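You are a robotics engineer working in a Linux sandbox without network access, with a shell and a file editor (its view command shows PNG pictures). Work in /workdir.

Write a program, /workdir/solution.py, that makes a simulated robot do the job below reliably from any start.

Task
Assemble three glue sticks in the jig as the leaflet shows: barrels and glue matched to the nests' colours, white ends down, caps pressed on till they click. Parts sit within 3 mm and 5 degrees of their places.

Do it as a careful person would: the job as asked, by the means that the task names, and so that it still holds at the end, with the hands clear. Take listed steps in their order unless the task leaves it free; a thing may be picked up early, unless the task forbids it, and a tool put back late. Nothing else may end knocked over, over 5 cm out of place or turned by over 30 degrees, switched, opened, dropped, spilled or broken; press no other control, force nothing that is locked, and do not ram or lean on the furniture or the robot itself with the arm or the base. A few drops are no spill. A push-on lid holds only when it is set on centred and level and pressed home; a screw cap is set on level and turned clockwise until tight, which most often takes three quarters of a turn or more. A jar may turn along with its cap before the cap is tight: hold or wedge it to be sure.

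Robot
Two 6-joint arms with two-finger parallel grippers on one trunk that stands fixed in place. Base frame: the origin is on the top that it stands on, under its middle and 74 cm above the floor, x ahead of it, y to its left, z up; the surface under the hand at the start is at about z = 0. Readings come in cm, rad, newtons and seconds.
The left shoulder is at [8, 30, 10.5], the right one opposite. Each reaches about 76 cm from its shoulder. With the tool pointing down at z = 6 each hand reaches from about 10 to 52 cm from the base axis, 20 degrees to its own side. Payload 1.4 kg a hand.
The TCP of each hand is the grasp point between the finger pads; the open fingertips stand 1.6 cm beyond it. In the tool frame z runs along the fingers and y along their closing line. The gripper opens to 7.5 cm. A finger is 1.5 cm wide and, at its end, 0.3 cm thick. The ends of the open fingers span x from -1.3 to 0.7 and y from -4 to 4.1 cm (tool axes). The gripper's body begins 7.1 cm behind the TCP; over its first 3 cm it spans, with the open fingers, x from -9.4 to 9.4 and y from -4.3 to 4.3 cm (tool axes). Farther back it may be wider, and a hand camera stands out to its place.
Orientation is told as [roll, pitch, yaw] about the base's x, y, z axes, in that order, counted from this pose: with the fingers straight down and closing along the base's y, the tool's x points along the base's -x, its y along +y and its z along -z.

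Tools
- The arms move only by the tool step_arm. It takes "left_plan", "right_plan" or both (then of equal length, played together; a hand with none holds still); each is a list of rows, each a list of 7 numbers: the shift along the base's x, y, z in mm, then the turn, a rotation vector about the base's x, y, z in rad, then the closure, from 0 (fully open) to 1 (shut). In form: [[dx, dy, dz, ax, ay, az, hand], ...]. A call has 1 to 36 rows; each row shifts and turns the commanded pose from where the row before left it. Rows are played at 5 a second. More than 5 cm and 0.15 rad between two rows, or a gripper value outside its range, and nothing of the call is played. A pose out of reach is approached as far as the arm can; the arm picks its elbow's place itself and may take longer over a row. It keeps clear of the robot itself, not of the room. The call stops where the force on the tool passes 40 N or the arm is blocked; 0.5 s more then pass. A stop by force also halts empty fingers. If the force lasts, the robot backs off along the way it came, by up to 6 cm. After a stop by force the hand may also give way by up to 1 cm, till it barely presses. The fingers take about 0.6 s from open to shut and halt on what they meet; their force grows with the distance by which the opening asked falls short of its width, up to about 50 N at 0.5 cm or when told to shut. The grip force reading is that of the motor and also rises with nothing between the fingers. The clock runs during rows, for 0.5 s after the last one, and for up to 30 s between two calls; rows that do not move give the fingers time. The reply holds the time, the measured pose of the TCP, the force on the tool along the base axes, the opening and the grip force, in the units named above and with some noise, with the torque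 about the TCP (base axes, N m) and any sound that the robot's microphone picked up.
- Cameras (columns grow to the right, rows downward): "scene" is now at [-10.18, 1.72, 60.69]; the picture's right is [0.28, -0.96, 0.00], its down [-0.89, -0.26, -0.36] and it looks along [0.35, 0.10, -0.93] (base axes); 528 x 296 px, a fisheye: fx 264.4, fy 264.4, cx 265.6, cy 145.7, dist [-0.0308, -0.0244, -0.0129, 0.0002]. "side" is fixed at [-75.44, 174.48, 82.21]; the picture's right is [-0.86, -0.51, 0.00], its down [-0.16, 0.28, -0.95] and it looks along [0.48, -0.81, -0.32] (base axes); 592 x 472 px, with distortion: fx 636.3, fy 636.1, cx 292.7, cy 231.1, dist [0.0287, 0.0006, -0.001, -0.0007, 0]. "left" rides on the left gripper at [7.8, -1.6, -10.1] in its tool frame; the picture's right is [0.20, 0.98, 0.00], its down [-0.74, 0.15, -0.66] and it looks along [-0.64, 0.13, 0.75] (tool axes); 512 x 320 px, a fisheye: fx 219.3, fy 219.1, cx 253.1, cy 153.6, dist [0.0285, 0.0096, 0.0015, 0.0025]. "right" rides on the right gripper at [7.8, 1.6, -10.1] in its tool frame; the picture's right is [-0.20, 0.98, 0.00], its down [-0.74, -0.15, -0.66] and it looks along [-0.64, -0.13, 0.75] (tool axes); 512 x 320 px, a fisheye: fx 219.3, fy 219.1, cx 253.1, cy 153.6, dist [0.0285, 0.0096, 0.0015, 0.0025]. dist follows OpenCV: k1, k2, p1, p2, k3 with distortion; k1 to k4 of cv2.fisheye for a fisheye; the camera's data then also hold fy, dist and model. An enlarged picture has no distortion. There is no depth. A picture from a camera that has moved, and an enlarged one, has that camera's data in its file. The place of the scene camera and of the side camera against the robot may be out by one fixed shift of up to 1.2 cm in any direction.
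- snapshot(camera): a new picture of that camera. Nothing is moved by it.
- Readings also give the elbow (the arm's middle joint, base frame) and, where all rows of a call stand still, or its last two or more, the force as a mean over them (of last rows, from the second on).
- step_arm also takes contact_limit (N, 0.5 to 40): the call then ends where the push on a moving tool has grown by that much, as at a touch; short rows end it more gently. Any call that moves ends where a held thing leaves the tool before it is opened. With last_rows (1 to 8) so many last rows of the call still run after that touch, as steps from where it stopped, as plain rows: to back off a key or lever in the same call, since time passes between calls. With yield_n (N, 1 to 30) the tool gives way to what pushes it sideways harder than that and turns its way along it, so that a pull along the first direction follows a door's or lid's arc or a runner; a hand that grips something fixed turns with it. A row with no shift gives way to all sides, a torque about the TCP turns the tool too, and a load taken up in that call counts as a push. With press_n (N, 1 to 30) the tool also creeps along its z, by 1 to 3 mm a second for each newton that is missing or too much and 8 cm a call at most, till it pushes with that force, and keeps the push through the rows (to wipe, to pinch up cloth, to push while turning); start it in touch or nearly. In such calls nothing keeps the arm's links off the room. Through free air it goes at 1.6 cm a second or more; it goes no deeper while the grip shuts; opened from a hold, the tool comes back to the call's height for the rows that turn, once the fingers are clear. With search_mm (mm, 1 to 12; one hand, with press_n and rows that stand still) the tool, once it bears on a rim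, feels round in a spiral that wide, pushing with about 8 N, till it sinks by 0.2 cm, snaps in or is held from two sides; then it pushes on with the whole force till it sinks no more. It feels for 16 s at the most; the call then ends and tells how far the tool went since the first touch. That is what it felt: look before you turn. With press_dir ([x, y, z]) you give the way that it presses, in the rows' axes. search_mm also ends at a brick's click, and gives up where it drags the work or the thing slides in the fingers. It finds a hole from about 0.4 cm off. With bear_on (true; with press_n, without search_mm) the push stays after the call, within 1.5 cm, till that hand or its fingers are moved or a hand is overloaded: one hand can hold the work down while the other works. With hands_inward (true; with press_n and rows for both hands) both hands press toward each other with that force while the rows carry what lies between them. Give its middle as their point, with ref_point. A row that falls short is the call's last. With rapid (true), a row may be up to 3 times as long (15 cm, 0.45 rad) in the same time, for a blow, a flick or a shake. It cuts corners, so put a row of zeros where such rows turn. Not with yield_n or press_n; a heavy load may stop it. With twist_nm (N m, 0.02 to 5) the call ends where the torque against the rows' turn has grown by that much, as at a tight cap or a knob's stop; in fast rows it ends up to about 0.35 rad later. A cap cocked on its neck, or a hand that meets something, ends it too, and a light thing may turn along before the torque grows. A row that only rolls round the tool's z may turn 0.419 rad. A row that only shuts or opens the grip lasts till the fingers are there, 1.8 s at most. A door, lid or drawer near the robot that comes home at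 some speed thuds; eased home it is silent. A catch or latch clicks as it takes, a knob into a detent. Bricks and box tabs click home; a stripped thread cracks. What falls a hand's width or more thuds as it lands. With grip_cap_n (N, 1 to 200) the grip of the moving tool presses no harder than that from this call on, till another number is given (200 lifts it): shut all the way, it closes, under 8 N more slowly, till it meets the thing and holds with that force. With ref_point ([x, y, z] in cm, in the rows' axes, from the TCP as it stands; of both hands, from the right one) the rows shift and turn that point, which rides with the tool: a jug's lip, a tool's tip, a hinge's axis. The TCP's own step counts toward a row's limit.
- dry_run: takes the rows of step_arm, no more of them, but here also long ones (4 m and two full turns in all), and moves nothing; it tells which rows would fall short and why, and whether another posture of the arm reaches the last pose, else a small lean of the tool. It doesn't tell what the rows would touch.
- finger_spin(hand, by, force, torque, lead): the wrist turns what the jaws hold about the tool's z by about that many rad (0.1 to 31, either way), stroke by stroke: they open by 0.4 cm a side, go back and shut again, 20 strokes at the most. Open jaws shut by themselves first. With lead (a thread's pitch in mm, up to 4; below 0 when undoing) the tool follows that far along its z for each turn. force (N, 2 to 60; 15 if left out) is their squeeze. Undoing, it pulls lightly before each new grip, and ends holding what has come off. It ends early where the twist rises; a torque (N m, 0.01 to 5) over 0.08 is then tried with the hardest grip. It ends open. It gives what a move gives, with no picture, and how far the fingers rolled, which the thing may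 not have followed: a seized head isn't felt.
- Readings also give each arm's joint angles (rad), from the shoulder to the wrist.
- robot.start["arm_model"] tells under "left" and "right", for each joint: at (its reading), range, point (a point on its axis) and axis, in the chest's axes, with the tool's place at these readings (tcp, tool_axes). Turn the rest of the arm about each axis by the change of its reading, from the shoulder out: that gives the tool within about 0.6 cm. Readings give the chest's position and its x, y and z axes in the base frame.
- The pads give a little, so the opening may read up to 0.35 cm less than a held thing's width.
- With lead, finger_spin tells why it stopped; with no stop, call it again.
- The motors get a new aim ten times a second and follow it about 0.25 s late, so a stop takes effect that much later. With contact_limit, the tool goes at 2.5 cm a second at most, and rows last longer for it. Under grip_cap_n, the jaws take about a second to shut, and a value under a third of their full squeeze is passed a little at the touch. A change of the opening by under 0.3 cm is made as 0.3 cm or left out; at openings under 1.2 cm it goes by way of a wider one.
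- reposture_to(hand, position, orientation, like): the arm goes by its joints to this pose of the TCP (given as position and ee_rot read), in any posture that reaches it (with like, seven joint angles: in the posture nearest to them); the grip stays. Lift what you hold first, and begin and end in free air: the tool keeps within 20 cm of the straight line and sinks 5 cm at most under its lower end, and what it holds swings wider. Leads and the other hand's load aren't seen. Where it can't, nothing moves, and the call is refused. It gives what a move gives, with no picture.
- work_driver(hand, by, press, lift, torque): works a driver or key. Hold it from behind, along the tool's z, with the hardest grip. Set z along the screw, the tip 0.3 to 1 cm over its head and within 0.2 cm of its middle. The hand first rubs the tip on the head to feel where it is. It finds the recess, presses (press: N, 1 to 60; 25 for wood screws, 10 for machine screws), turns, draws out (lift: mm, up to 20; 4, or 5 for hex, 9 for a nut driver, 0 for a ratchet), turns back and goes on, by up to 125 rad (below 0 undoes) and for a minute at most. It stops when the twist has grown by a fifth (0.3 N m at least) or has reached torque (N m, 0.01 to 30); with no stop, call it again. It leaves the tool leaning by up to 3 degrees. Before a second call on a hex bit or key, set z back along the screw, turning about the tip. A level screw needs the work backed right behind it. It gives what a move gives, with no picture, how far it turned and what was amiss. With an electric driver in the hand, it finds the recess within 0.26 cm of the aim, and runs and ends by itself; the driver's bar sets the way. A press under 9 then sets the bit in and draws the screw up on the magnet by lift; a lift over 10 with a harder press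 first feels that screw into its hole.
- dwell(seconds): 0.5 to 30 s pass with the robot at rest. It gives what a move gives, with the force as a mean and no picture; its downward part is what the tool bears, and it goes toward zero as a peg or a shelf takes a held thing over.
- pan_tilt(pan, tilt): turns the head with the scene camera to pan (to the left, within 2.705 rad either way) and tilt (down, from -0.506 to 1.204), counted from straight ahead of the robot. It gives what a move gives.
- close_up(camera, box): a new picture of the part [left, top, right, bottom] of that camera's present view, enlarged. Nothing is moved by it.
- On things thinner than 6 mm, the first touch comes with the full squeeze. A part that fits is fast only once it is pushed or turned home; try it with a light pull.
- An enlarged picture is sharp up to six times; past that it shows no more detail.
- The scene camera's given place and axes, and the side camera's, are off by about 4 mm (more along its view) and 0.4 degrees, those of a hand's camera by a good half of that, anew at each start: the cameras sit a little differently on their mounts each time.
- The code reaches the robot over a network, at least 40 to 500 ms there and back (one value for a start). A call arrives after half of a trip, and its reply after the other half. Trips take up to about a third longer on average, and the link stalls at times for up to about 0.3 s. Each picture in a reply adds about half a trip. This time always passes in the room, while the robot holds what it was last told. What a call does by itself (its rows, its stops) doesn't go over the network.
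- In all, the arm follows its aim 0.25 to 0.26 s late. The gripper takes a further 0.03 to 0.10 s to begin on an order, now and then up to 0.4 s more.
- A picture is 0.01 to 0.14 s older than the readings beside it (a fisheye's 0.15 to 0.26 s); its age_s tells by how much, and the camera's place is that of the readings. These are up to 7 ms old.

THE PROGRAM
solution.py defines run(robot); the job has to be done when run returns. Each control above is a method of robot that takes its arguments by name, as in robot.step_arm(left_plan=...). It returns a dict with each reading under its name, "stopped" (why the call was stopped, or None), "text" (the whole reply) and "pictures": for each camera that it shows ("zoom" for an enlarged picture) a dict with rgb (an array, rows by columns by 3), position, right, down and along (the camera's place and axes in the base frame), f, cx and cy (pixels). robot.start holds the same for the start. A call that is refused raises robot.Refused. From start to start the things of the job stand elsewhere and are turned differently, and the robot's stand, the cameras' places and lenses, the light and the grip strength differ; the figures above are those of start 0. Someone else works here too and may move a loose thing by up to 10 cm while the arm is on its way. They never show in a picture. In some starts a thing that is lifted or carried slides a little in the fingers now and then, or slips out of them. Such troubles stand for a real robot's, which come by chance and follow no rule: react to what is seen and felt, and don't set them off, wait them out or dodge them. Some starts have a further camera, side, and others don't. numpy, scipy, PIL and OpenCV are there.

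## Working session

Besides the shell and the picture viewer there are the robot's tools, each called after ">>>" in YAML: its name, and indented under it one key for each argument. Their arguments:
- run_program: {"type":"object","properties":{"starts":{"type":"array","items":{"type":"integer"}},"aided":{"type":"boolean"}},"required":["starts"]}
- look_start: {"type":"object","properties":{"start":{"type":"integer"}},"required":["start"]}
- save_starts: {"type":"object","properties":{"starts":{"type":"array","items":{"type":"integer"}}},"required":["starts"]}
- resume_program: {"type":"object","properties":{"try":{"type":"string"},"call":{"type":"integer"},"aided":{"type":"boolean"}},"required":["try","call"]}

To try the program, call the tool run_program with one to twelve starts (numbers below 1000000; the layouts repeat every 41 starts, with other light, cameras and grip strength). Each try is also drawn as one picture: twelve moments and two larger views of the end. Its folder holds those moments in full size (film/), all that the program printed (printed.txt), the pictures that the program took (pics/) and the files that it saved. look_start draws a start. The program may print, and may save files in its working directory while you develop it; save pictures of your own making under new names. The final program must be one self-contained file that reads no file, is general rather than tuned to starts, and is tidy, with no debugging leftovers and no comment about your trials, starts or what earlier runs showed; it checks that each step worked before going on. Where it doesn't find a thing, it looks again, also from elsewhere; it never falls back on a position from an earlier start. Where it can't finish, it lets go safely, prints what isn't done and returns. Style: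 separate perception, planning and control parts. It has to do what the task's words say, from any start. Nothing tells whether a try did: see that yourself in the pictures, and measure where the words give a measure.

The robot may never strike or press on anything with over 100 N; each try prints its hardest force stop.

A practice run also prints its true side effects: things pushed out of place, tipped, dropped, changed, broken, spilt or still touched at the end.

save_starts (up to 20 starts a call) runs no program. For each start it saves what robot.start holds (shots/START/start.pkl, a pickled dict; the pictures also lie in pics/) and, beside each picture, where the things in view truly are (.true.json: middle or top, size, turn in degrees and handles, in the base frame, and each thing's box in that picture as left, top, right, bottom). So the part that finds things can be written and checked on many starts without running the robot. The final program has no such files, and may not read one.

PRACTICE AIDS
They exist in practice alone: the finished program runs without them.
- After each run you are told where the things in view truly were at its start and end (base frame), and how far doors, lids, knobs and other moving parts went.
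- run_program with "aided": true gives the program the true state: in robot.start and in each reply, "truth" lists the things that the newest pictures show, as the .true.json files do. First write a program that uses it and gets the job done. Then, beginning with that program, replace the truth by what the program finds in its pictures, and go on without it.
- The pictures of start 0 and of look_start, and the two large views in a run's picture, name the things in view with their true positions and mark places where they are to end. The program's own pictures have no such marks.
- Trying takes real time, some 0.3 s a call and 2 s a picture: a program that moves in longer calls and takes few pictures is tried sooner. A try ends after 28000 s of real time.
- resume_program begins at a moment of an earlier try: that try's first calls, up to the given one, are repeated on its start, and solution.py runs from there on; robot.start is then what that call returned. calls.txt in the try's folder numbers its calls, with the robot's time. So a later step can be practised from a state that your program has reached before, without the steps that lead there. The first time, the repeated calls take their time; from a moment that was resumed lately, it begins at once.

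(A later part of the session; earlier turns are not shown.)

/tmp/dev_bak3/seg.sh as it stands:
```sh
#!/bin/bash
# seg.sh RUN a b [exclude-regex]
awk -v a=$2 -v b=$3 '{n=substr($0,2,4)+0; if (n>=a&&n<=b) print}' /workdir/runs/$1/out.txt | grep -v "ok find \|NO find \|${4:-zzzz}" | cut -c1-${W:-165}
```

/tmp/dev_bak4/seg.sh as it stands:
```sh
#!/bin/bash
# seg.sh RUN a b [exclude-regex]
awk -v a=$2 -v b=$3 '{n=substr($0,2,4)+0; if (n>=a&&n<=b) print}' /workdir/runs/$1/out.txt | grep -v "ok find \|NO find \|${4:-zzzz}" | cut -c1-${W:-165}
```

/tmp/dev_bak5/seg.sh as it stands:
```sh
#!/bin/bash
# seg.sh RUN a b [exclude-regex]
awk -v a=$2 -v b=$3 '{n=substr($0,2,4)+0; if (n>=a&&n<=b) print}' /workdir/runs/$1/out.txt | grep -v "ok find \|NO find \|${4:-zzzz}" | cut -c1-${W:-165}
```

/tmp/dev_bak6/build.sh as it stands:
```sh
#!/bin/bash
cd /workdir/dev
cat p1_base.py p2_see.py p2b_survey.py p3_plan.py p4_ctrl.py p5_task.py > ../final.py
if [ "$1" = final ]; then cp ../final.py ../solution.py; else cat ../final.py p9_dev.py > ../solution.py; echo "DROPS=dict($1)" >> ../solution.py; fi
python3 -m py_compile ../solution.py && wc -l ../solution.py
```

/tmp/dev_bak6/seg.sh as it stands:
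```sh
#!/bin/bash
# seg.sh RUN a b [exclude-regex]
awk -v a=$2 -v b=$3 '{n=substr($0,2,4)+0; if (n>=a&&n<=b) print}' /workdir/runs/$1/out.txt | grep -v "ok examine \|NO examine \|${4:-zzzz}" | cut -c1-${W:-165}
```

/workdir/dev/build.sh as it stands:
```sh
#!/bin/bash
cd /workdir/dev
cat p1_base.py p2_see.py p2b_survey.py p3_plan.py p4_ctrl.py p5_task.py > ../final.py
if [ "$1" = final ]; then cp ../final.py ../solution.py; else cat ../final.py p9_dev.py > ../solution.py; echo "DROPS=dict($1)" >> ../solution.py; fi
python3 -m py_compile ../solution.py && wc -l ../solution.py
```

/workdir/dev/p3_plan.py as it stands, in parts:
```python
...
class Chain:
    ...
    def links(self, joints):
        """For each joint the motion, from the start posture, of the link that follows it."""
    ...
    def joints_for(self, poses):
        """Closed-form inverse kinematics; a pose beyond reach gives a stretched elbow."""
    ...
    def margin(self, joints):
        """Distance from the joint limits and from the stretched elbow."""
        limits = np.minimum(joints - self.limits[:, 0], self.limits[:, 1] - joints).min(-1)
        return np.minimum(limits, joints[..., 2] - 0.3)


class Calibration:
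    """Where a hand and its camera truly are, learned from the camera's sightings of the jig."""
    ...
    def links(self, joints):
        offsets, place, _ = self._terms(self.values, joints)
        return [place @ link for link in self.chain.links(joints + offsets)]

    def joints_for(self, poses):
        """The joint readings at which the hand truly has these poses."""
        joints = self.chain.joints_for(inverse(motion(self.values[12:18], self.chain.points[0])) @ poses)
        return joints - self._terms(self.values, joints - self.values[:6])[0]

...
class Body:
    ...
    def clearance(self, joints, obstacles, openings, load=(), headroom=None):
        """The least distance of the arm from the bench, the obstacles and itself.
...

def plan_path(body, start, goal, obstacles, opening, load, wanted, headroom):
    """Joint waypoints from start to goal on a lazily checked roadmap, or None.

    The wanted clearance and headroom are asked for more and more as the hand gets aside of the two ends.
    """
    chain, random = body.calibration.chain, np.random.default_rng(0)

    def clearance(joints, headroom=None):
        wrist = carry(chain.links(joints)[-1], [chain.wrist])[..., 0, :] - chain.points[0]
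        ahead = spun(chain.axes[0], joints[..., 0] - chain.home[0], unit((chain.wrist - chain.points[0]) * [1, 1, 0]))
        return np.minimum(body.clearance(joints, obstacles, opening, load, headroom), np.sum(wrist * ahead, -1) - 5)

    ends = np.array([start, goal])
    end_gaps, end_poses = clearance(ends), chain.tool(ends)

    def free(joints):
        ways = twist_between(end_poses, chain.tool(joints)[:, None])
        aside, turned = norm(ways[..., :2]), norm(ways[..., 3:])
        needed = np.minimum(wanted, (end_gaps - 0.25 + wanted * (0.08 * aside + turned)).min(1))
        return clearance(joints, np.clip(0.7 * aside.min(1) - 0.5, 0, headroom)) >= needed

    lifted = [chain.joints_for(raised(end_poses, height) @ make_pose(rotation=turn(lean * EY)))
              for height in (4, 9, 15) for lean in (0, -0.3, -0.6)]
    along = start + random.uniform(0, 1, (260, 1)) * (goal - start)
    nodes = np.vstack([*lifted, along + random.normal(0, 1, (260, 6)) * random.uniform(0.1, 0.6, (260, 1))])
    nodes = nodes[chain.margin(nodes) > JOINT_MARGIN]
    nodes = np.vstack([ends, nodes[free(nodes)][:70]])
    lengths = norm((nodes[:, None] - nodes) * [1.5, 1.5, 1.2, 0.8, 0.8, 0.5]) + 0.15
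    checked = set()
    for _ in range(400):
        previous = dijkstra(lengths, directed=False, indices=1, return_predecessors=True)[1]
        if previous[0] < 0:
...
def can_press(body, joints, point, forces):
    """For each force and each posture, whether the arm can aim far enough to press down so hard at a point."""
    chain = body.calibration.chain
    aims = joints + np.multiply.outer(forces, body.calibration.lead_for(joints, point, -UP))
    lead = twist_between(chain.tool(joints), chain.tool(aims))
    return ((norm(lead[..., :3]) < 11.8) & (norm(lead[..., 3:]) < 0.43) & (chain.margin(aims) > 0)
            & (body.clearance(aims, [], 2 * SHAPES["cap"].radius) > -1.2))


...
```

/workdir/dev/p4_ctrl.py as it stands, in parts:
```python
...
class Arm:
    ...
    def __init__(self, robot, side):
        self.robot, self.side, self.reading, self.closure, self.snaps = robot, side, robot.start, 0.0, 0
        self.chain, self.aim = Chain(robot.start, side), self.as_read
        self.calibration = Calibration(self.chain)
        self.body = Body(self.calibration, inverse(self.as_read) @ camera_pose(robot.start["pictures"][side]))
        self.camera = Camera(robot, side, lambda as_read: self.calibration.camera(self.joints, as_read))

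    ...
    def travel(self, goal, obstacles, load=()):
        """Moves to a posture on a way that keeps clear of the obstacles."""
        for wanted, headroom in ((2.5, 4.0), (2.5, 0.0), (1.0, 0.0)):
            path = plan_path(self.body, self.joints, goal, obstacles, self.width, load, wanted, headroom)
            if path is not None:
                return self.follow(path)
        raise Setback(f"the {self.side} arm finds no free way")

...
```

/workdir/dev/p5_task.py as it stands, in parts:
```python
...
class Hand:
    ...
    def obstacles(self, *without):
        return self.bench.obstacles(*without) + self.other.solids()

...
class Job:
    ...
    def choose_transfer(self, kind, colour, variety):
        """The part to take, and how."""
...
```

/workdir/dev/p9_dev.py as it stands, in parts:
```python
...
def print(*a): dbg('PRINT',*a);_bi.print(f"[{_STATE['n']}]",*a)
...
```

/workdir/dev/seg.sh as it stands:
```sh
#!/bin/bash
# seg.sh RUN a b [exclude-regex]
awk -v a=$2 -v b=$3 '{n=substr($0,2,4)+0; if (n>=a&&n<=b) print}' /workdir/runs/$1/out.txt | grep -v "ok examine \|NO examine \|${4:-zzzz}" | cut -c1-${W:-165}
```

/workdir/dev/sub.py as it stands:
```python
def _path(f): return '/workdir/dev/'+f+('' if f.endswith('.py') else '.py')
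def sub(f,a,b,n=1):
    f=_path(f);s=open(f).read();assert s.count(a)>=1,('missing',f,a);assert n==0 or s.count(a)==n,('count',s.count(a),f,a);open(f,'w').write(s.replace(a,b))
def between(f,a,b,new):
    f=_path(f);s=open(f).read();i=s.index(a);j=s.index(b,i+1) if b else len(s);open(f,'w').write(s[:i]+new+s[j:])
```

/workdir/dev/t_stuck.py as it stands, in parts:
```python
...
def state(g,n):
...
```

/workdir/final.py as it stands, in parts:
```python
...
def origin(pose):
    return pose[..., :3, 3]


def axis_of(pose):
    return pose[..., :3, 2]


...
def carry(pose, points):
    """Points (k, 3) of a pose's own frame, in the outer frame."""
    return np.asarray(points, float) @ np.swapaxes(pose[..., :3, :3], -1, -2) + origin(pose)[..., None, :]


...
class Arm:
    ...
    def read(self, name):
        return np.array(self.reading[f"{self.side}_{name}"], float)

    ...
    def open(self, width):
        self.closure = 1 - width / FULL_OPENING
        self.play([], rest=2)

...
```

```bash
cd /workdir; cat > /tmp/t.py <<'EOF'
exec(open('/workdir/dev/t_stuck.py').read().rsplit("if __name__",1)[0])
np.set_printoptions(precision=2)
job,bench=state('023_start130',396);p,tr=job.choose_transfer('core','yellow',0);h=job.hands[tr.side];a=h.arm;ch=a.chain
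print(p.centre,axis_of(p.pose),tr.side,tr.cost,origin(tr.above),axis_of(tr.above));goal=a.calibration.joints_for(tr.above);print(goal,a.joints,ch.limits.T,ch.margin(goal))
wr=carry(ch.links(goal)[-1],[ch.wrist])[0];print('wrist',wr,'clear',a.body.clearance(goal[None],h.obstacles(),4.6))
for w,hr in ((2.5,4),(2.5,0),(1,0),(0.3,0)):
    t=time.time();print(w,hr,plan_path(a.body,a.joints,goal,h.obstacles(),4.6,(),w,hr),time.time()-t)
J=np.linspace(a.joints,goal,12);print(a.body.clearance(J,h.obstacles(),4.6),a.body.clearance(J,[],4.6))
EOF
python3 /tmp/t.py
```

```text
[ 2.18 17.41  1.45] [ 0.95  0.31 -0.02] left 3.635269162271475 [ 0.49 16.86  7.12] [ 0.22  0.07 -0.97]
[ 2.27 -0.16  2.25  1.25  1.69 -0.54] [-0.   -0.62  1.55  0.4   1.57  0.  ] [[-2.58 -1.54  0.03 -1.54  0.03 -2.06]
 [ 3.02  2.06  3.05  1.54  3.11  2.06]] 0.285382976950008
wrist [-7.3  14.3  22.25] clear [1.28]
2.5 4 None 2.3161847591400146
2.5 0 None 2.311697483062744
1 0 [[ 1.98 -0.9   2.26  1.25  2.   -0.57]
 [ 2.35 -0.3   1.99  1.42  1.67 -0.54]
 [ 2.27 -0.16  2.25  1.25  1.69 -0.54]] 2.5213074684143066
0.3 0 [[ 1.98 -0.9   2.26  1.25  2.   -0.57]
 [ 2.35 -0.3   1.99  1.42  1.67 -0.54]
 [ 2.27 -0.16  2.25  1.25  1.69 -0.54]] 3.0580270290374756
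[ 9.79  9.91 10.03 10.14 10.24  9.34  7.3   1.92 -3.33 -6.3  -4.62  1.28] [ 9.79  9.91 10.03 10.14 10.24  9.34  7.3   5.97  4.78  4.06  2.78  1.91]
```

```bash
cd /workdir; cat > /tmp/e.py <<'EOF'
exec(open('/workdir/dev/sub.py').read())
sub('p3_plan.py','def plan_path(body, start, goal, obstacles, opening, load, wanted, headroom):','def plan_path(body, start, goal, obstacles, opening, load, wanted, headroom, random):')
sub('p3_plan.py','    chain, random = body.calibration.chain, np.random.default_rng(0)\n','    chain = body.calibration.chain\n')
sub('p3_plan.py','along = start + random.uniform(0, 1, (260, 1)) * (goal - start)','along = start + random.uniform(-0.15, 1.15, (260, 1)).clip(0, 1) * (goal - start)')
sub('p4_ctrl.py','((2.5, 4.0), (2.5, 0.0), (1.0, 0.0)):','((2.5, 4.0), (2.5, 0.0), (1.0, 0.0), (0.5, 0.0)):')
sub('p4_ctrl.py','self.width, load, wanted, headroom)','self.width, load, wanted, headroom, self.random)')
sub('p4_ctrl.py','''        self.calibration = Calibration(self.chain)
''','''        self.calibration, self.random = Calibration(self.chain), np.random.default_rng(0)
''')
EOF
python3 /tmp/e.py; dev/build.sh "barrel=1,core=2,cap=1"
```

```text
2125 ../solution.py
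```

>>> run_program:
  starts: [123,124,125,129,130,126,128,131]
  aided: true

```text
start 123: the program ran to its end; ended at 904 s after 513 calls; force stops 0; side effects: none; picture: runs/024_start123/film.png
truly, at the start (base frame, cm): yellow stick barrel middle [28.9, 22.5, 2.6], turned -90.0 degrees; yellow glue core middle [19.0, -25.0, 4.8], turned -98.0 degrees; purple stick barrel middle [28.9, 35.5, 2.6], turned -90.0 degrees; purple glue core middle [18.1, -31.0, 4.8], turned -98.0 degrees; blue stick barrel middle [28.9, 29.0, 2.6], turned -90.0 degrees; blue glue core middle [19.8, -19.1, 4.8], turned -98.0 degrees; jumbo stick cap middle [37.9, -28.7, 1.9], turned -121.0 degrees; jumbo stick cap middle [34.9, -33.9, 1.9], turned -121.0 degrees; jumbo stick cap middle [31.8, -39.0, 1.9], turned -121.0 degrees; stick cap tray middle [34.9, -33.9, 0.6], turned -121.0 degrees; glue core tray middle [19.0, -25.0, 0.6], turned -98.0 degrees; leaflet middle [55.0, 1.7, 13.3], turned -86.0 degrees
truly, at the end (base frame, cm): yellow stick barrel middle [28.0, 7.5, 6.4], turned -117.0 degrees; yellow glue core middle [28.0, 7.6, 7.8], turned -24.0 degrees; purple stick barrel middle [27.9, 0.0, 6.4], turned -131.0 degrees; purple glue core middle [28.0, 0.0, 7.8], turned 140.0 degrees; blue stick barrel middle [6.8, -17.2, 1.6], turned 65.0 degrees; blue glue core middle [20.5, -11.1, 1.2], turned -147.0 degrees; jumbo stick cap middle [35.7, -30.2, 1.9], turned 63.0 degrees; jumbo stick cap middle [28.0, 7.5, 11.5], turned 22.0 degrees; jumbo stick cap middle [27.9, 0.0, 11.5], turned 11.0 degrees
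[37] Setback: the left arm was stopped on its way: dropped on purpose
[86] Setback: the fingers do not get hold of the blue barrel
[162] Setback: the fingers do not get hold of the blue barrel
[180] Setback: the fingers do not get hold of the blue barrel
[198] Setback: the fingers do not get hold of the blue barrel
[215] Setback: the fingers do not get hold of the blue barrel
[233] Setback: the fingers do not get hold of the blue barrel
[254] Setback: the right arm was stopped on its way: dropped on purpose
[317] Setback: the right arm was stopped on its way: dropped on purpose
[407] Setback: the right arm was stopped on its way: dropped on purpose
[513] Not done: the barrel of the blue stick, the core of the blue stick, the cap of the blue stick.

start 124: the program ran to its end; ended at 1094 s after 528 calls; force stops 0; side effects: none; picture: runs/024_start124/film.png
truly, at the start (base frame, cm): yellow stick barrel middle [28.9, 2.5, 2.6], turned -90.0 degrees; yellow glue core middle [11.7, -46.8, 4.8], turned -113.0 degrees; purple stick barrel middle [28.9, 15.5, 2.6], turned -90.0 degrees; purple glue core middle [9.4, -52.3, 4.8], turned -113.0 degrees; blue stick barrel middle [28.9, 9.0, 2.6], turned -90.0 degrees; blue glue core middle [14.0, -41.3, 4.8], turned -113.0 degrees; jumbo stick cap middle [44.3, -44.0, 1.9], turned -116.0 degrees; jumbo stick cap middle [41.7, -49.5, 1.9], turned -116.0 degrees; jumbo stick cap middle [39.1, -54.9, 1.9], turned -116.0 degrees; glue core tray middle [11.7, -46.8, 0.6], turned -113.0 degrees; stick cap tray middle [41.7, -49.5, 0.6], turned -116.0 degrees
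truly, at the end (base frame, cm): yellow stick barrel middle [28.0, -12.5, 6.4], turned -149.0 degrees; yellow glue core middle [28.0, -12.5, 7.8], turned 14.0 degrees; purple stick barrel middle [28.0, -20.0, 6.4], turned -150.0 degrees; purple glue core middle [28.0, -20.0, 7.8], turned 36.0 degrees; blue stick barrel middle [28.0, -27.4, 6.4], turned 42.0 degrees; blue glue core middle [28.0, -27.5, 7.8], turned -55.0 degrees; jumbo stick cap middle [28.0, -20.0, 11.5], turned -17.0 degrees; jumbo stick cap middle [28.0, -27.4, 11.5], turned -55.0 degrees; jumbo stick cap middle [68.1, -44.4, 1.5], turned 66.0 degrees
[36] Setback: the left arm was stopped on its way: dropped on purpose
[53] Setback: the fingers do not get hold of the purple barrel
[228] Setback: the right arm was stopped on its way: dropped on purpose
[283] Setback: the right arm was stopped on its way: dropped on purpose
[403] Setback: the right arm was stopped on its way: dropped on purpose
[521] Setback: no hand can bring the cap to the jig
[523] Setback: no hand can bring the cap to the jig
[524] Setback: no hand can bring the cap to the jig
[525] Setback: no hand can bring the cap to the jig
[526] Setback: no hand can bring the cap to the jig
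[527] Setback: no hand can bring the cap to the jig
[528] Setback: no hand can bring the cap to the jig
[528] Not done: the cap of the yellow stick.

start 125: the program ran to its end; ended at 709 s after 402 calls; force stops 0; side effects: none; picture: runs/024_start125/film.png
truly, at the start (base frame, cm): yellow stick barrel middle [28.9, 17.5, 2.6], turned -90.0 degrees; yellow glue core middle [21.8, -29.6, 4.8], turned -73.0 degrees; purple stick barrel middle [28.9, 30.5, 2.6], turned -90.0 degrees; purple glue core middle [23.6, -35.3, 4.8], turned -73.0 degrees; blue stick barrel middle [28.9, 24.0, 2.6], turned -90.0 degrees; blue glue core middle [20.0, -23.8, 4.8], turned -73.0 degrees; jumbo stick cap middle [48.6, -28.2, 1.9], turned -120.0 degrees; jumbo stick cap middle [45.7, -33.4, 1.9], turned -120.0 degrees; jumbo stick cap middle [42.7, -38.6, 1.9], turned -120.0 degrees; stick cap tray middle [45.7, -33.4, 0.6], turned -120.0 degrees; glue core tray middle [21.8, -29.6, 0.6], turned -73.0 degrees; leaflet middle [45.8, 1.0, 13.3], turned -90.0 degrees
truly, at the end (base frame, cm): yellow stick barrel middle [28.0, 2.5, 6.4], turned -144.0 degrees; yellow glue core middle [28.0, 2.5, 7.8], turned 22.0 degrees; purple stick barrel middle [28.0, -5.0, 6.4], turned -151.0 degrees; purple glue core middle [27.9, -5.0, 7.8], turned 46.0 degrees; blue stick barrel middle [28.0, -12.5, 6.4], turned 91.0 degrees; blue glue core middle [5.4, -17.0, 1.2], turned -112.0 degrees; jumbo stick cap middle [48.6, -28.2, 1.9], turned -120.0 degrees; jumbo stick cap middle [45.7, -33.4, 1.9], turned -120.0 degrees; jumbo stick cap middle [42.7, -38.6, 1.9], turned -120.0 degrees; leaflet middle [46.1, 1.1, 13.3], turned -90.0 degrees; glue core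 tray middle [21.8, -29.6, 0.6], turned -73.0 degrees
ck: the left arm was stopped on its way: stopped in row 14 (left hand): the arm was blocked; the commanded pose is now the measured one
[383] Setback: the left arm was stopped on its way: stopped in row 14 (left hand): the arm was blocked; the commanded pose is now the measured one
[384] Setback: the left arm was stopped on its way: stopped in row 14 (left hand): the arm was blocked; the commanded pose is now the measured one
[385] Setback: the left arm was stopped on its way: stopped in row 14 (left hand): the arm was blocked; the commanded pose is now the measured one
[386] Setback: the left arm was stopped on its way: stopped in row 14 (left hand): the arm was blocked; the commanded pose is now the measured one
[388] Setback: the left arm was stopped on its way: stopped in row 14 (left hand): the arm was blocked; the commanded pose is now the measured one
[390] Setback: the left arm was stopped on its way: stopped in row 14 (left hand): the arm was blocked; the commanded pose is now the measured one
[392] Setback: the left arm was stopped on its way: stopped in row 14 (left hand): the arm was blocked; the commanded pose is now the measured one
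[393] Setback: the left arm was stopped on its way: stopped in row 14 (left hand): the arm was blocked; the commanded pose is now the measured one
[395] Setback: the left arm was stopped on its way: stopped in row 14 (left hand): the arm was blocked; the commanded pose is now the measured one
[396] Setback: the left arm was stopped on its way: stopped in row 14 (left hand): the arm was blocked; the commanded pose is now the measured one
[397] Setback: the left arm was stopped on its way: stopped in row 14 (left hand): the arm was blocked; the commanded pose is now the measured one
[398] Setback: the left arm was stopped on its way: stopped in row 14 (left hand): the arm was blocked; the commanded pose is now the measured one
[399] Setback: the left arm was stopped on its way: stopped in row 14 (left hand): the arm was blocked; the commanded pose is now the measured one
[400] Setback: the left arm was stopped on its way: stopped in row 14 (left hand): the arm was blocked; the commanded pose is now the measured one
[401] Setback: the left arm was stopped on its way: stopped in row 14 (left hand): the arm was blocked; the commanded pose is now the measured one
[402] Not done: the core of the yellow stick, the cap of the yellow stick, the cap of the purple stick, the core of the blue stick, the cap of the blue stick.

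start 129: the program ran to its end; ended at 1776 s after 1350 calls; force stops 0; side effects: none; picture: runs/024_start129/film.png
truly, at the start (base frame, cm): yellow stick barrel middle [28.9, 32.5, 2.6], turned -90.0 degrees; yellow glue core middle [16.4, -8.4, 4.8], turned -86.0 degrees; purple stick barrel middle [28.9, 45.5, 2.6], turned -90.0 degrees; purple glue core middle [16.8, -14.3, 4.8], turned -86.0 degrees; blue stick barrel middle [28.9, 39.0, 2.6], turned -90.0 degrees; blue glue core middle [16.0, -2.4, 4.8], turned -86.0 degrees; jumbo stick cap middle [44.3, -12.5, 1.9], turned -87.0 degrees; jumbo stick cap middle [44.6, -18.5, 1.9], turned -87.0 degrees; jumbo stick cap middle [44.9, -24.5, 1.9], turned -87.0 degrees; stick cap tray middle [44.6, -18.5, 0.6], turned -87.0 degrees; leaflet middle [55.8, 18.2, 13.3], turned -90.0 degrees; glue core tray middle [16.4, -8.4, 0.6], turned -86.0 degrees
truly, at the end (base frame, cm): yellow stick barrel middle [28.0, 17.6, 6.4], turned -145.0 degrees; yellow glue core middle [28.0, 17.6, 7.8], turned 9.0 degrees; purple stick barrel middle [28.0, 10.0, 6.4], turned -122.0 degrees; purple glue core middle [28.0, 10.1, 7.8], turned -63.0 degrees; blue stick barrel middle [28.0, 2.5, 6.4], turned 1.0 degrees; blue glue core middle [28.0, 2.5, 7.8], turned 137.0 degrees; jumbo stick cap middle [28.0, 17.6, 11.5], turned -68.0 degrees; jumbo stick cap middle [28.0, 10.0, 11.5], turned 116.0 degrees; jumbo stick cap middle [28.0, 2.5, 11.5], turned -152.0 degrees
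[39] Setback: the left arm was stopped on its way: dropped on purpose
[217] Setback: the left arm was stopped on its way: dropped on purpose
[270] Setback: the blue core has slipped out of the fingers
[287] Setback: the left arm was stopped on its way: dropped on purpose
[392] Setback: the right arm was stopped on its way: dropped on purpose
[566] Setback: the cap does not go in
[750] Setback: the cap does not go in
[915] Setback: the cap is not where it was
[1153] Setback: the cap does not go in
[1320] Setback: the cap has not snapped on
[1350] All three glue sticks are assembled.

start 130: the program ran to its end; ended at 1086 s after 667 calls; force stops 0; side effects: none; picture: runs/024_start130/film.png
truly, at the start (base frame, cm): yellow stick barrel middle [28.9, 32.5, 2.6], turned -90.0 degrees; yellow glue core middle [14.3, -8.1, 4.8], turned -76.0 degrees; purple stick barrel middle [28.9, 45.5, 2.6], turned -90.0 degrees; purple glue core middle [15.8, -13.9, 4.8], turned -76.0 degrees; blue stick barrel middle [28.9, 39.0, 2.6], turned -90.0 degrees; blue glue core middle [12.8, -2.3, 4.8], turned -76.0 degrees; jumbo stick cap middle [33.1, -12.7, 1.9], turned -111.0 degrees; jumbo stick cap middle [31.0, -18.3, 1.9], turned -111.0 degrees; jumbo stick cap middle [28.8, -23.9, 1.9], turned -111.0 degrees; stick cap tray middle [31.0, -18.3, 0.6], turned -111.0 degrees; leaflet middle [57.9, 17.4, 13.3], turned -89.0 degrees; glue core tray middle [14.3, -8.1, 0.6], turned -76.0 degrees
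truly, at the end (base frame, cm): yellow stick barrel middle [28.0, 17.4, 6.4], turned -152.0 degrees; yellow glue core middle [28.0, 17.5, 7.8], turned -40.0 degrees; purple stick barrel middle [28.0, 10.0, 6.4], turned -135.0 degrees; purple glue core middle [27.9, 10.0, 7.8], turned -51.0 degrees; blue stick barrel middle [28.0, 2.5, 6.4], turned 65.0 degrees; blue glue core middle [27.9, 2.5, 7.8], turned -37.0 degrees; jumbo stick cap middle [28.0, 17.4, 11.5], turned 90.0 degrees; jumbo stick cap middle [28.0, 2.5, 11.5], turned -81.0 degrees; jumbo stick cap middle [28.0, 10.0, 11.5], turned -69.0 degrees
[40] Setback: the left arm was stopped on its way: dropped on purpose
[196] Setback: the left arm was stopped on its way: dropped on purpose
[287] Setback: the right arm was stopped on its way: dropped on purpose
[355] Setback: the left arm was stopped on its way: stopped in row 4 (left hand): the held thing left the tool; the commanded pose is now the measured one
[371] Setback: the blue core has slipped out of the fingers
[391] Setback: the right arm was stopped on its way: stopped in row 1 (right hand): the held thing left the tool; the commanded pose is now the measured one
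[482] Setback: the right arm was stopped on its way: dropped on purpose
[667] All three glue sticks are assembled.

start 126: the program ran to its end; ended at 1695 s after 922 calls; force stops 2, the hardest at 40 N; side effects: none; picture: runs/024_start126/film.png
truly, at the start (base frame, cm): yellow stick barrel middle [28.9, 42.5, 2.6], turned -90.0 degrees; yellow glue core middle [14.4, -4.8, 4.8], turned -115.0 degrees; purple stick barrel middle [28.9, 55.5, 2.6], turned -90.0 degrees; purple glue core middle [11.9, -10.2, 4.8], turned -115.0 degrees; blue stick barrel middle [28.9, 49.0, 2.6], turned -90.0 degrees; blue glue core middle [17.0, 0.7, 4.8], turned -115.0 degrees; jumbo stick cap middle [33.0, -1.3, 1.9], turned -100.0 degrees; jumbo stick cap middle [31.9, -7.2, 1.9], turned -100.0 degrees; jumbo stick cap middle [30.9, -13.1, 1.9], turned -100.0 degrees; leaflet middle [54.8, 22.0, 13.3], turned -87.0 degrees; stick cap tray middle [31.9, -7.2, 0.6], turned -100.0 degrees; glue core tray middle [14.4, -4.8, 0.6], turned -115.0 degrees
truly, at the end (base frame, cm): yellow stick barrel middle [28.0, 27.5, 6.4], turned -126.0 degrees; yellow glue core middle [28.0, 27.5, 7.8], turned 152.0 degrees; purple stick barrel middle [28.0, 20.0, 6.4], turned -85.0 degrees; purple glue core middle [27.9, 20.0, 7.8], turned -28.0 degrees; blue stick barrel middle [28.0, 12.5, 6.4], turned 150.0 degrees; blue glue core middle [34.7, 0.5, 1.7], turned -173.0 degrees; jumbo stick cap middle [28.0, 20.0, 11.5], turned -104.0 degrees; jumbo stick cap middle [77.5, 25.6, 1.8], turned 87.0 degrees; jumbo stick cap middle [28.0, 27.5, 11.5], turned -77.0 degrees
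[39] Setback: the left arm was stopped on its way: dropped on purpose
[220] Setback: the left arm was stopped on its way: dropped on purpose
[315] Setback: the left arm was stopped on its way: dropped on purpose
[338] Setback: the blue core is not where it was
[463] Setback: no core is found for the blue stick
[486] Setback: no core is found for the blue stick
[507] Setback: no core is found for the blue stick
[528] Setback: no core is found for the blue stick
[549] Setback: no core is found for the blue stick
[573] Setback: the cap is not where it was
[639] Setback: the left arm was stopped on its way: dropped on purpose
[741] Setback: the cap cannot be brought there with this grip
[782] Setback: the fingers do not get hold of the cap
[802] Setback: the right hand was stopped: stopped in row 2 (right hand): the force on the tool passed its limit at 40 N (the readings are from after the stop); the commanded pose is now the measured one
[820] Setback: the right hand was stopped: stopped in row 2 (right hand): the force on the tool passed its limit at 40 N (the readings are from after the stop); the commanded pose is now the measured one
[886] Setback: the cap has not snapped on
[922] Not done: the core of the blue stick, the cap of the blue stick.

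start 128: the program ran to its end; ended at 888 s after 327 calls; force stops 2, the hardest at 40 N; side effects: none; picture: runs/024_start128/film.png
truly, at the start (base frame, cm): yellow stick barrel middle [28.9, 22.5, 2.6], turned -90.0 degrees; yellow glue core middle [25.9, -28.7, 4.8], turned -92.0 degrees; purple stick barrel middle [28.9, 35.5, 2.6], turned -90.0 degrees; purple glue core middle [25.7, -34.7, 4.8], turned -92.0 degrees; blue stick barrel middle [28.9, 29.0, 2.6], turned -90.0 degrees; blue glue core middle [26.1, -22.7, 4.8], turned -92.0 degrees; jumbo stick cap middle [45.0, -17.5, 1.9], turned -91.0 degrees; jumbo stick cap middle [44.9, -23.5, 1.9], turned -91.0 degrees; jumbo stick cap middle [44.8, -29.5, 1.9], turned -91.0 degrees; stick cap tray middle [44.9, -23.5, 0.6], turned -91.0 degrees; leaflet middle [49.2, 11.7, 13.3], turned -87.0 degrees; glue core tray middle [25.9, -28.7, 0.6], turned -92.0 degrees
truly, at the end (base frame, cm): yellow stick barrel middle [28.9, 22.5, 2.6], turned -90.0 degrees; yellow glue core middle [26.0, -29.0, 4.8], turned -93.0 degrees; purple stick barrel middle [28.0, 0.0, 6.4], turned -33.0 degrees; purple glue core middle [27.9, 0.0, 7.8], turned 56.0 degrees; blue stick barrel middle [15.2, 14.6, 1.7], turned -92.0 degrees; blue glue core middle [20.8, -22.9, 2.1], turned -90.0 degrees; jumbo stick cap middle [45.0, -17.5, 1.9], turned -91.0 degrees; jumbo stick cap middle [44.9, -23.5, 1.9], turned -91.0 degrees; jumbo stick cap middle [44.8, -29.5, 1.9], turned -91.0 degrees
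 the arm was blocked; the commanded pose is now the measured one
[199] Setback: the left arm was stopped on its way: stopped in row 18 (left hand): the arm was blocked (hand on something outside); the commanded pose is now the measured one
[204] Setback: the left arm was stopped on its way: stopped in row 28 (left hand): the arm was blocked (hand on something outside); the commanded pose is now the measured one
[214] Setback: the left arm was stopped on its way: stopped in row 18 (left hand): the arm was blocked (hand on something outside); the commanded pose is now the measured one
[227] Setback: the right arm was stopped on its way: dropped on purpose
[236] Setback: the left arm was stopped on its way: stopped in row 14 (left hand): the arm was blocked; the commanded pose is now the measured one
[242] Setback: the left arm was stopped on its way: stopped in row 14 (left hand): the arm was blocked; the commanded pose is now the measured one
[245] Setback: the left arm was stopped on its way: stopped in row 14 (left hand): the arm was blocked; the commanded pose is now the measured one
[297] Setback: the left arm was stopped on its way: stopped in row 14 (left hand): the arm was blocked; the commanded pose is now the measured one
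[303] Setback: the left arm was stopped on its way: stopped in row 14 (left hand): the arm was blocked; the commanded pose is now the measured one
[309] Setback: the left arm was stopped on its way: stopped in row 14 (left hand): the arm was blocked; the commanded pose is now the measured one
[314] Setback: the left arm was stopped on its way: stopped in row 14 (left hand): the arm was blocked; the commanded pose is now the measured one
[317] Setback: the left arm was stopped on its way: stopped in row 14 (left hand): the arm was blocked; the commanded pose is now the measured one
[320] Setback: the left arm was stopped on its way: stopped in row 14 (left hand): the arm was blocked; the commanded pose is now the measured one
[323] Setback: the left arm was stopped on its way: stopped in row 14 (left hand): the arm was blocked; the commanded pose is now the measured one
[326] Setback: the left arm was stopped on its way: stopped in row 14 (left hand): the arm was blocked; the commanded pose is now the measured one
[327] Not done: the barrel of the yellow stick, the core of the yellow stick, the cap of the yellow stick, the cap of the purple stick, the barrel of the blue stick, the core of the blue stick, the cap of the blue stick.

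start 131: the program ran to its end; ended at 1223 s after 602 calls; force stops 0; side effects: none; picture: runs/024_start131/film.png
truly, at the start (base frame, cm): yellow stick barrel middle [28.9, 22.5, 2.6], turned -90.0 degrees; yellow glue core middle [19.9, -27.6, 4.8], turned -116.0 degrees; purple stick barrel middle [28.9, 35.5, 2.6], turned -90.0 degrees; purple glue core middle [17.3, -33.0, 4.8], turned -116.0 degrees; blue stick barrel middle [28.9, 29.0, 2.6], turned -90.0 degrees; blue glue core middle [22.5, -22.2, 4.8], turned -116.0 degrees; jumbo stick cap middle [38.0, -25.7, 1.9], turned -63.0 degrees; jumbo stick cap middle [40.8, -31.0, 1.9], turned -63.0 degrees; jumbo stick cap middle [43.5, -36.3, 1.9], turned -63.0 degrees; stick cap tray middle [40.8, -31.0, 0.6], turned -63.0 degrees; leaflet middle [51.3, 9.2, 13.3], turned -93.0 degrees; glue core tray middle [19.9, -27.6, 0.6], turned -116.0 degrees
truly, at the end (base frame, cm): yellow stick barrel middle [28.0, 7.5, 6.4], turned -98.0 degrees; yellow glue core middle [28.0, 7.5, 7.8], turned -53.0 degrees; purple stick barrel middle [28.0, 0.0, 6.4], turned -149.0 degrees; purple glue core middle [28.0, 0.0, 7.8], turned -96.0 degrees; blue stick barrel middle [27.9, -7.5, 6.4], turned -120.0 degrees; blue glue core middle [27.9, -7.6, 7.8], turned 73.0 degrees; jumbo stick cap middle [28.0, 0.0, 11.5], turned -3.0 degrees; jumbo stick cap middle [27.9, -7.5, 11.5], turned -3.0 degrees; jumbo stick cap middle [52.9, -10.1, 1.8], turned -99.0 degrees
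[37] Setback: the left arm was stopped on its way: dropped on purpose
[197] Setback: the left arm was stopped on its way: dropped on purpose
[334] Setback: the right arm was stopped on its way: dropped on purpose
[472] Setback: the right arm was stopped on its way: dropped on purpose
[591] Setback: no hand can bring the cap to the jig
[595] Setback: no hand can bring the cap to the jig
[598] Setback: no hand can bring the cap to the jig
[599] Setback: no hand can bring the cap to the jig
[600] Setback: no hand can bring the cap to the jig
[601] Setback: no hand can bring the cap to the jig
[602] Setback: no hand can bring the cap to the jig
[602] Not done: the cap of the yellow stick.
```

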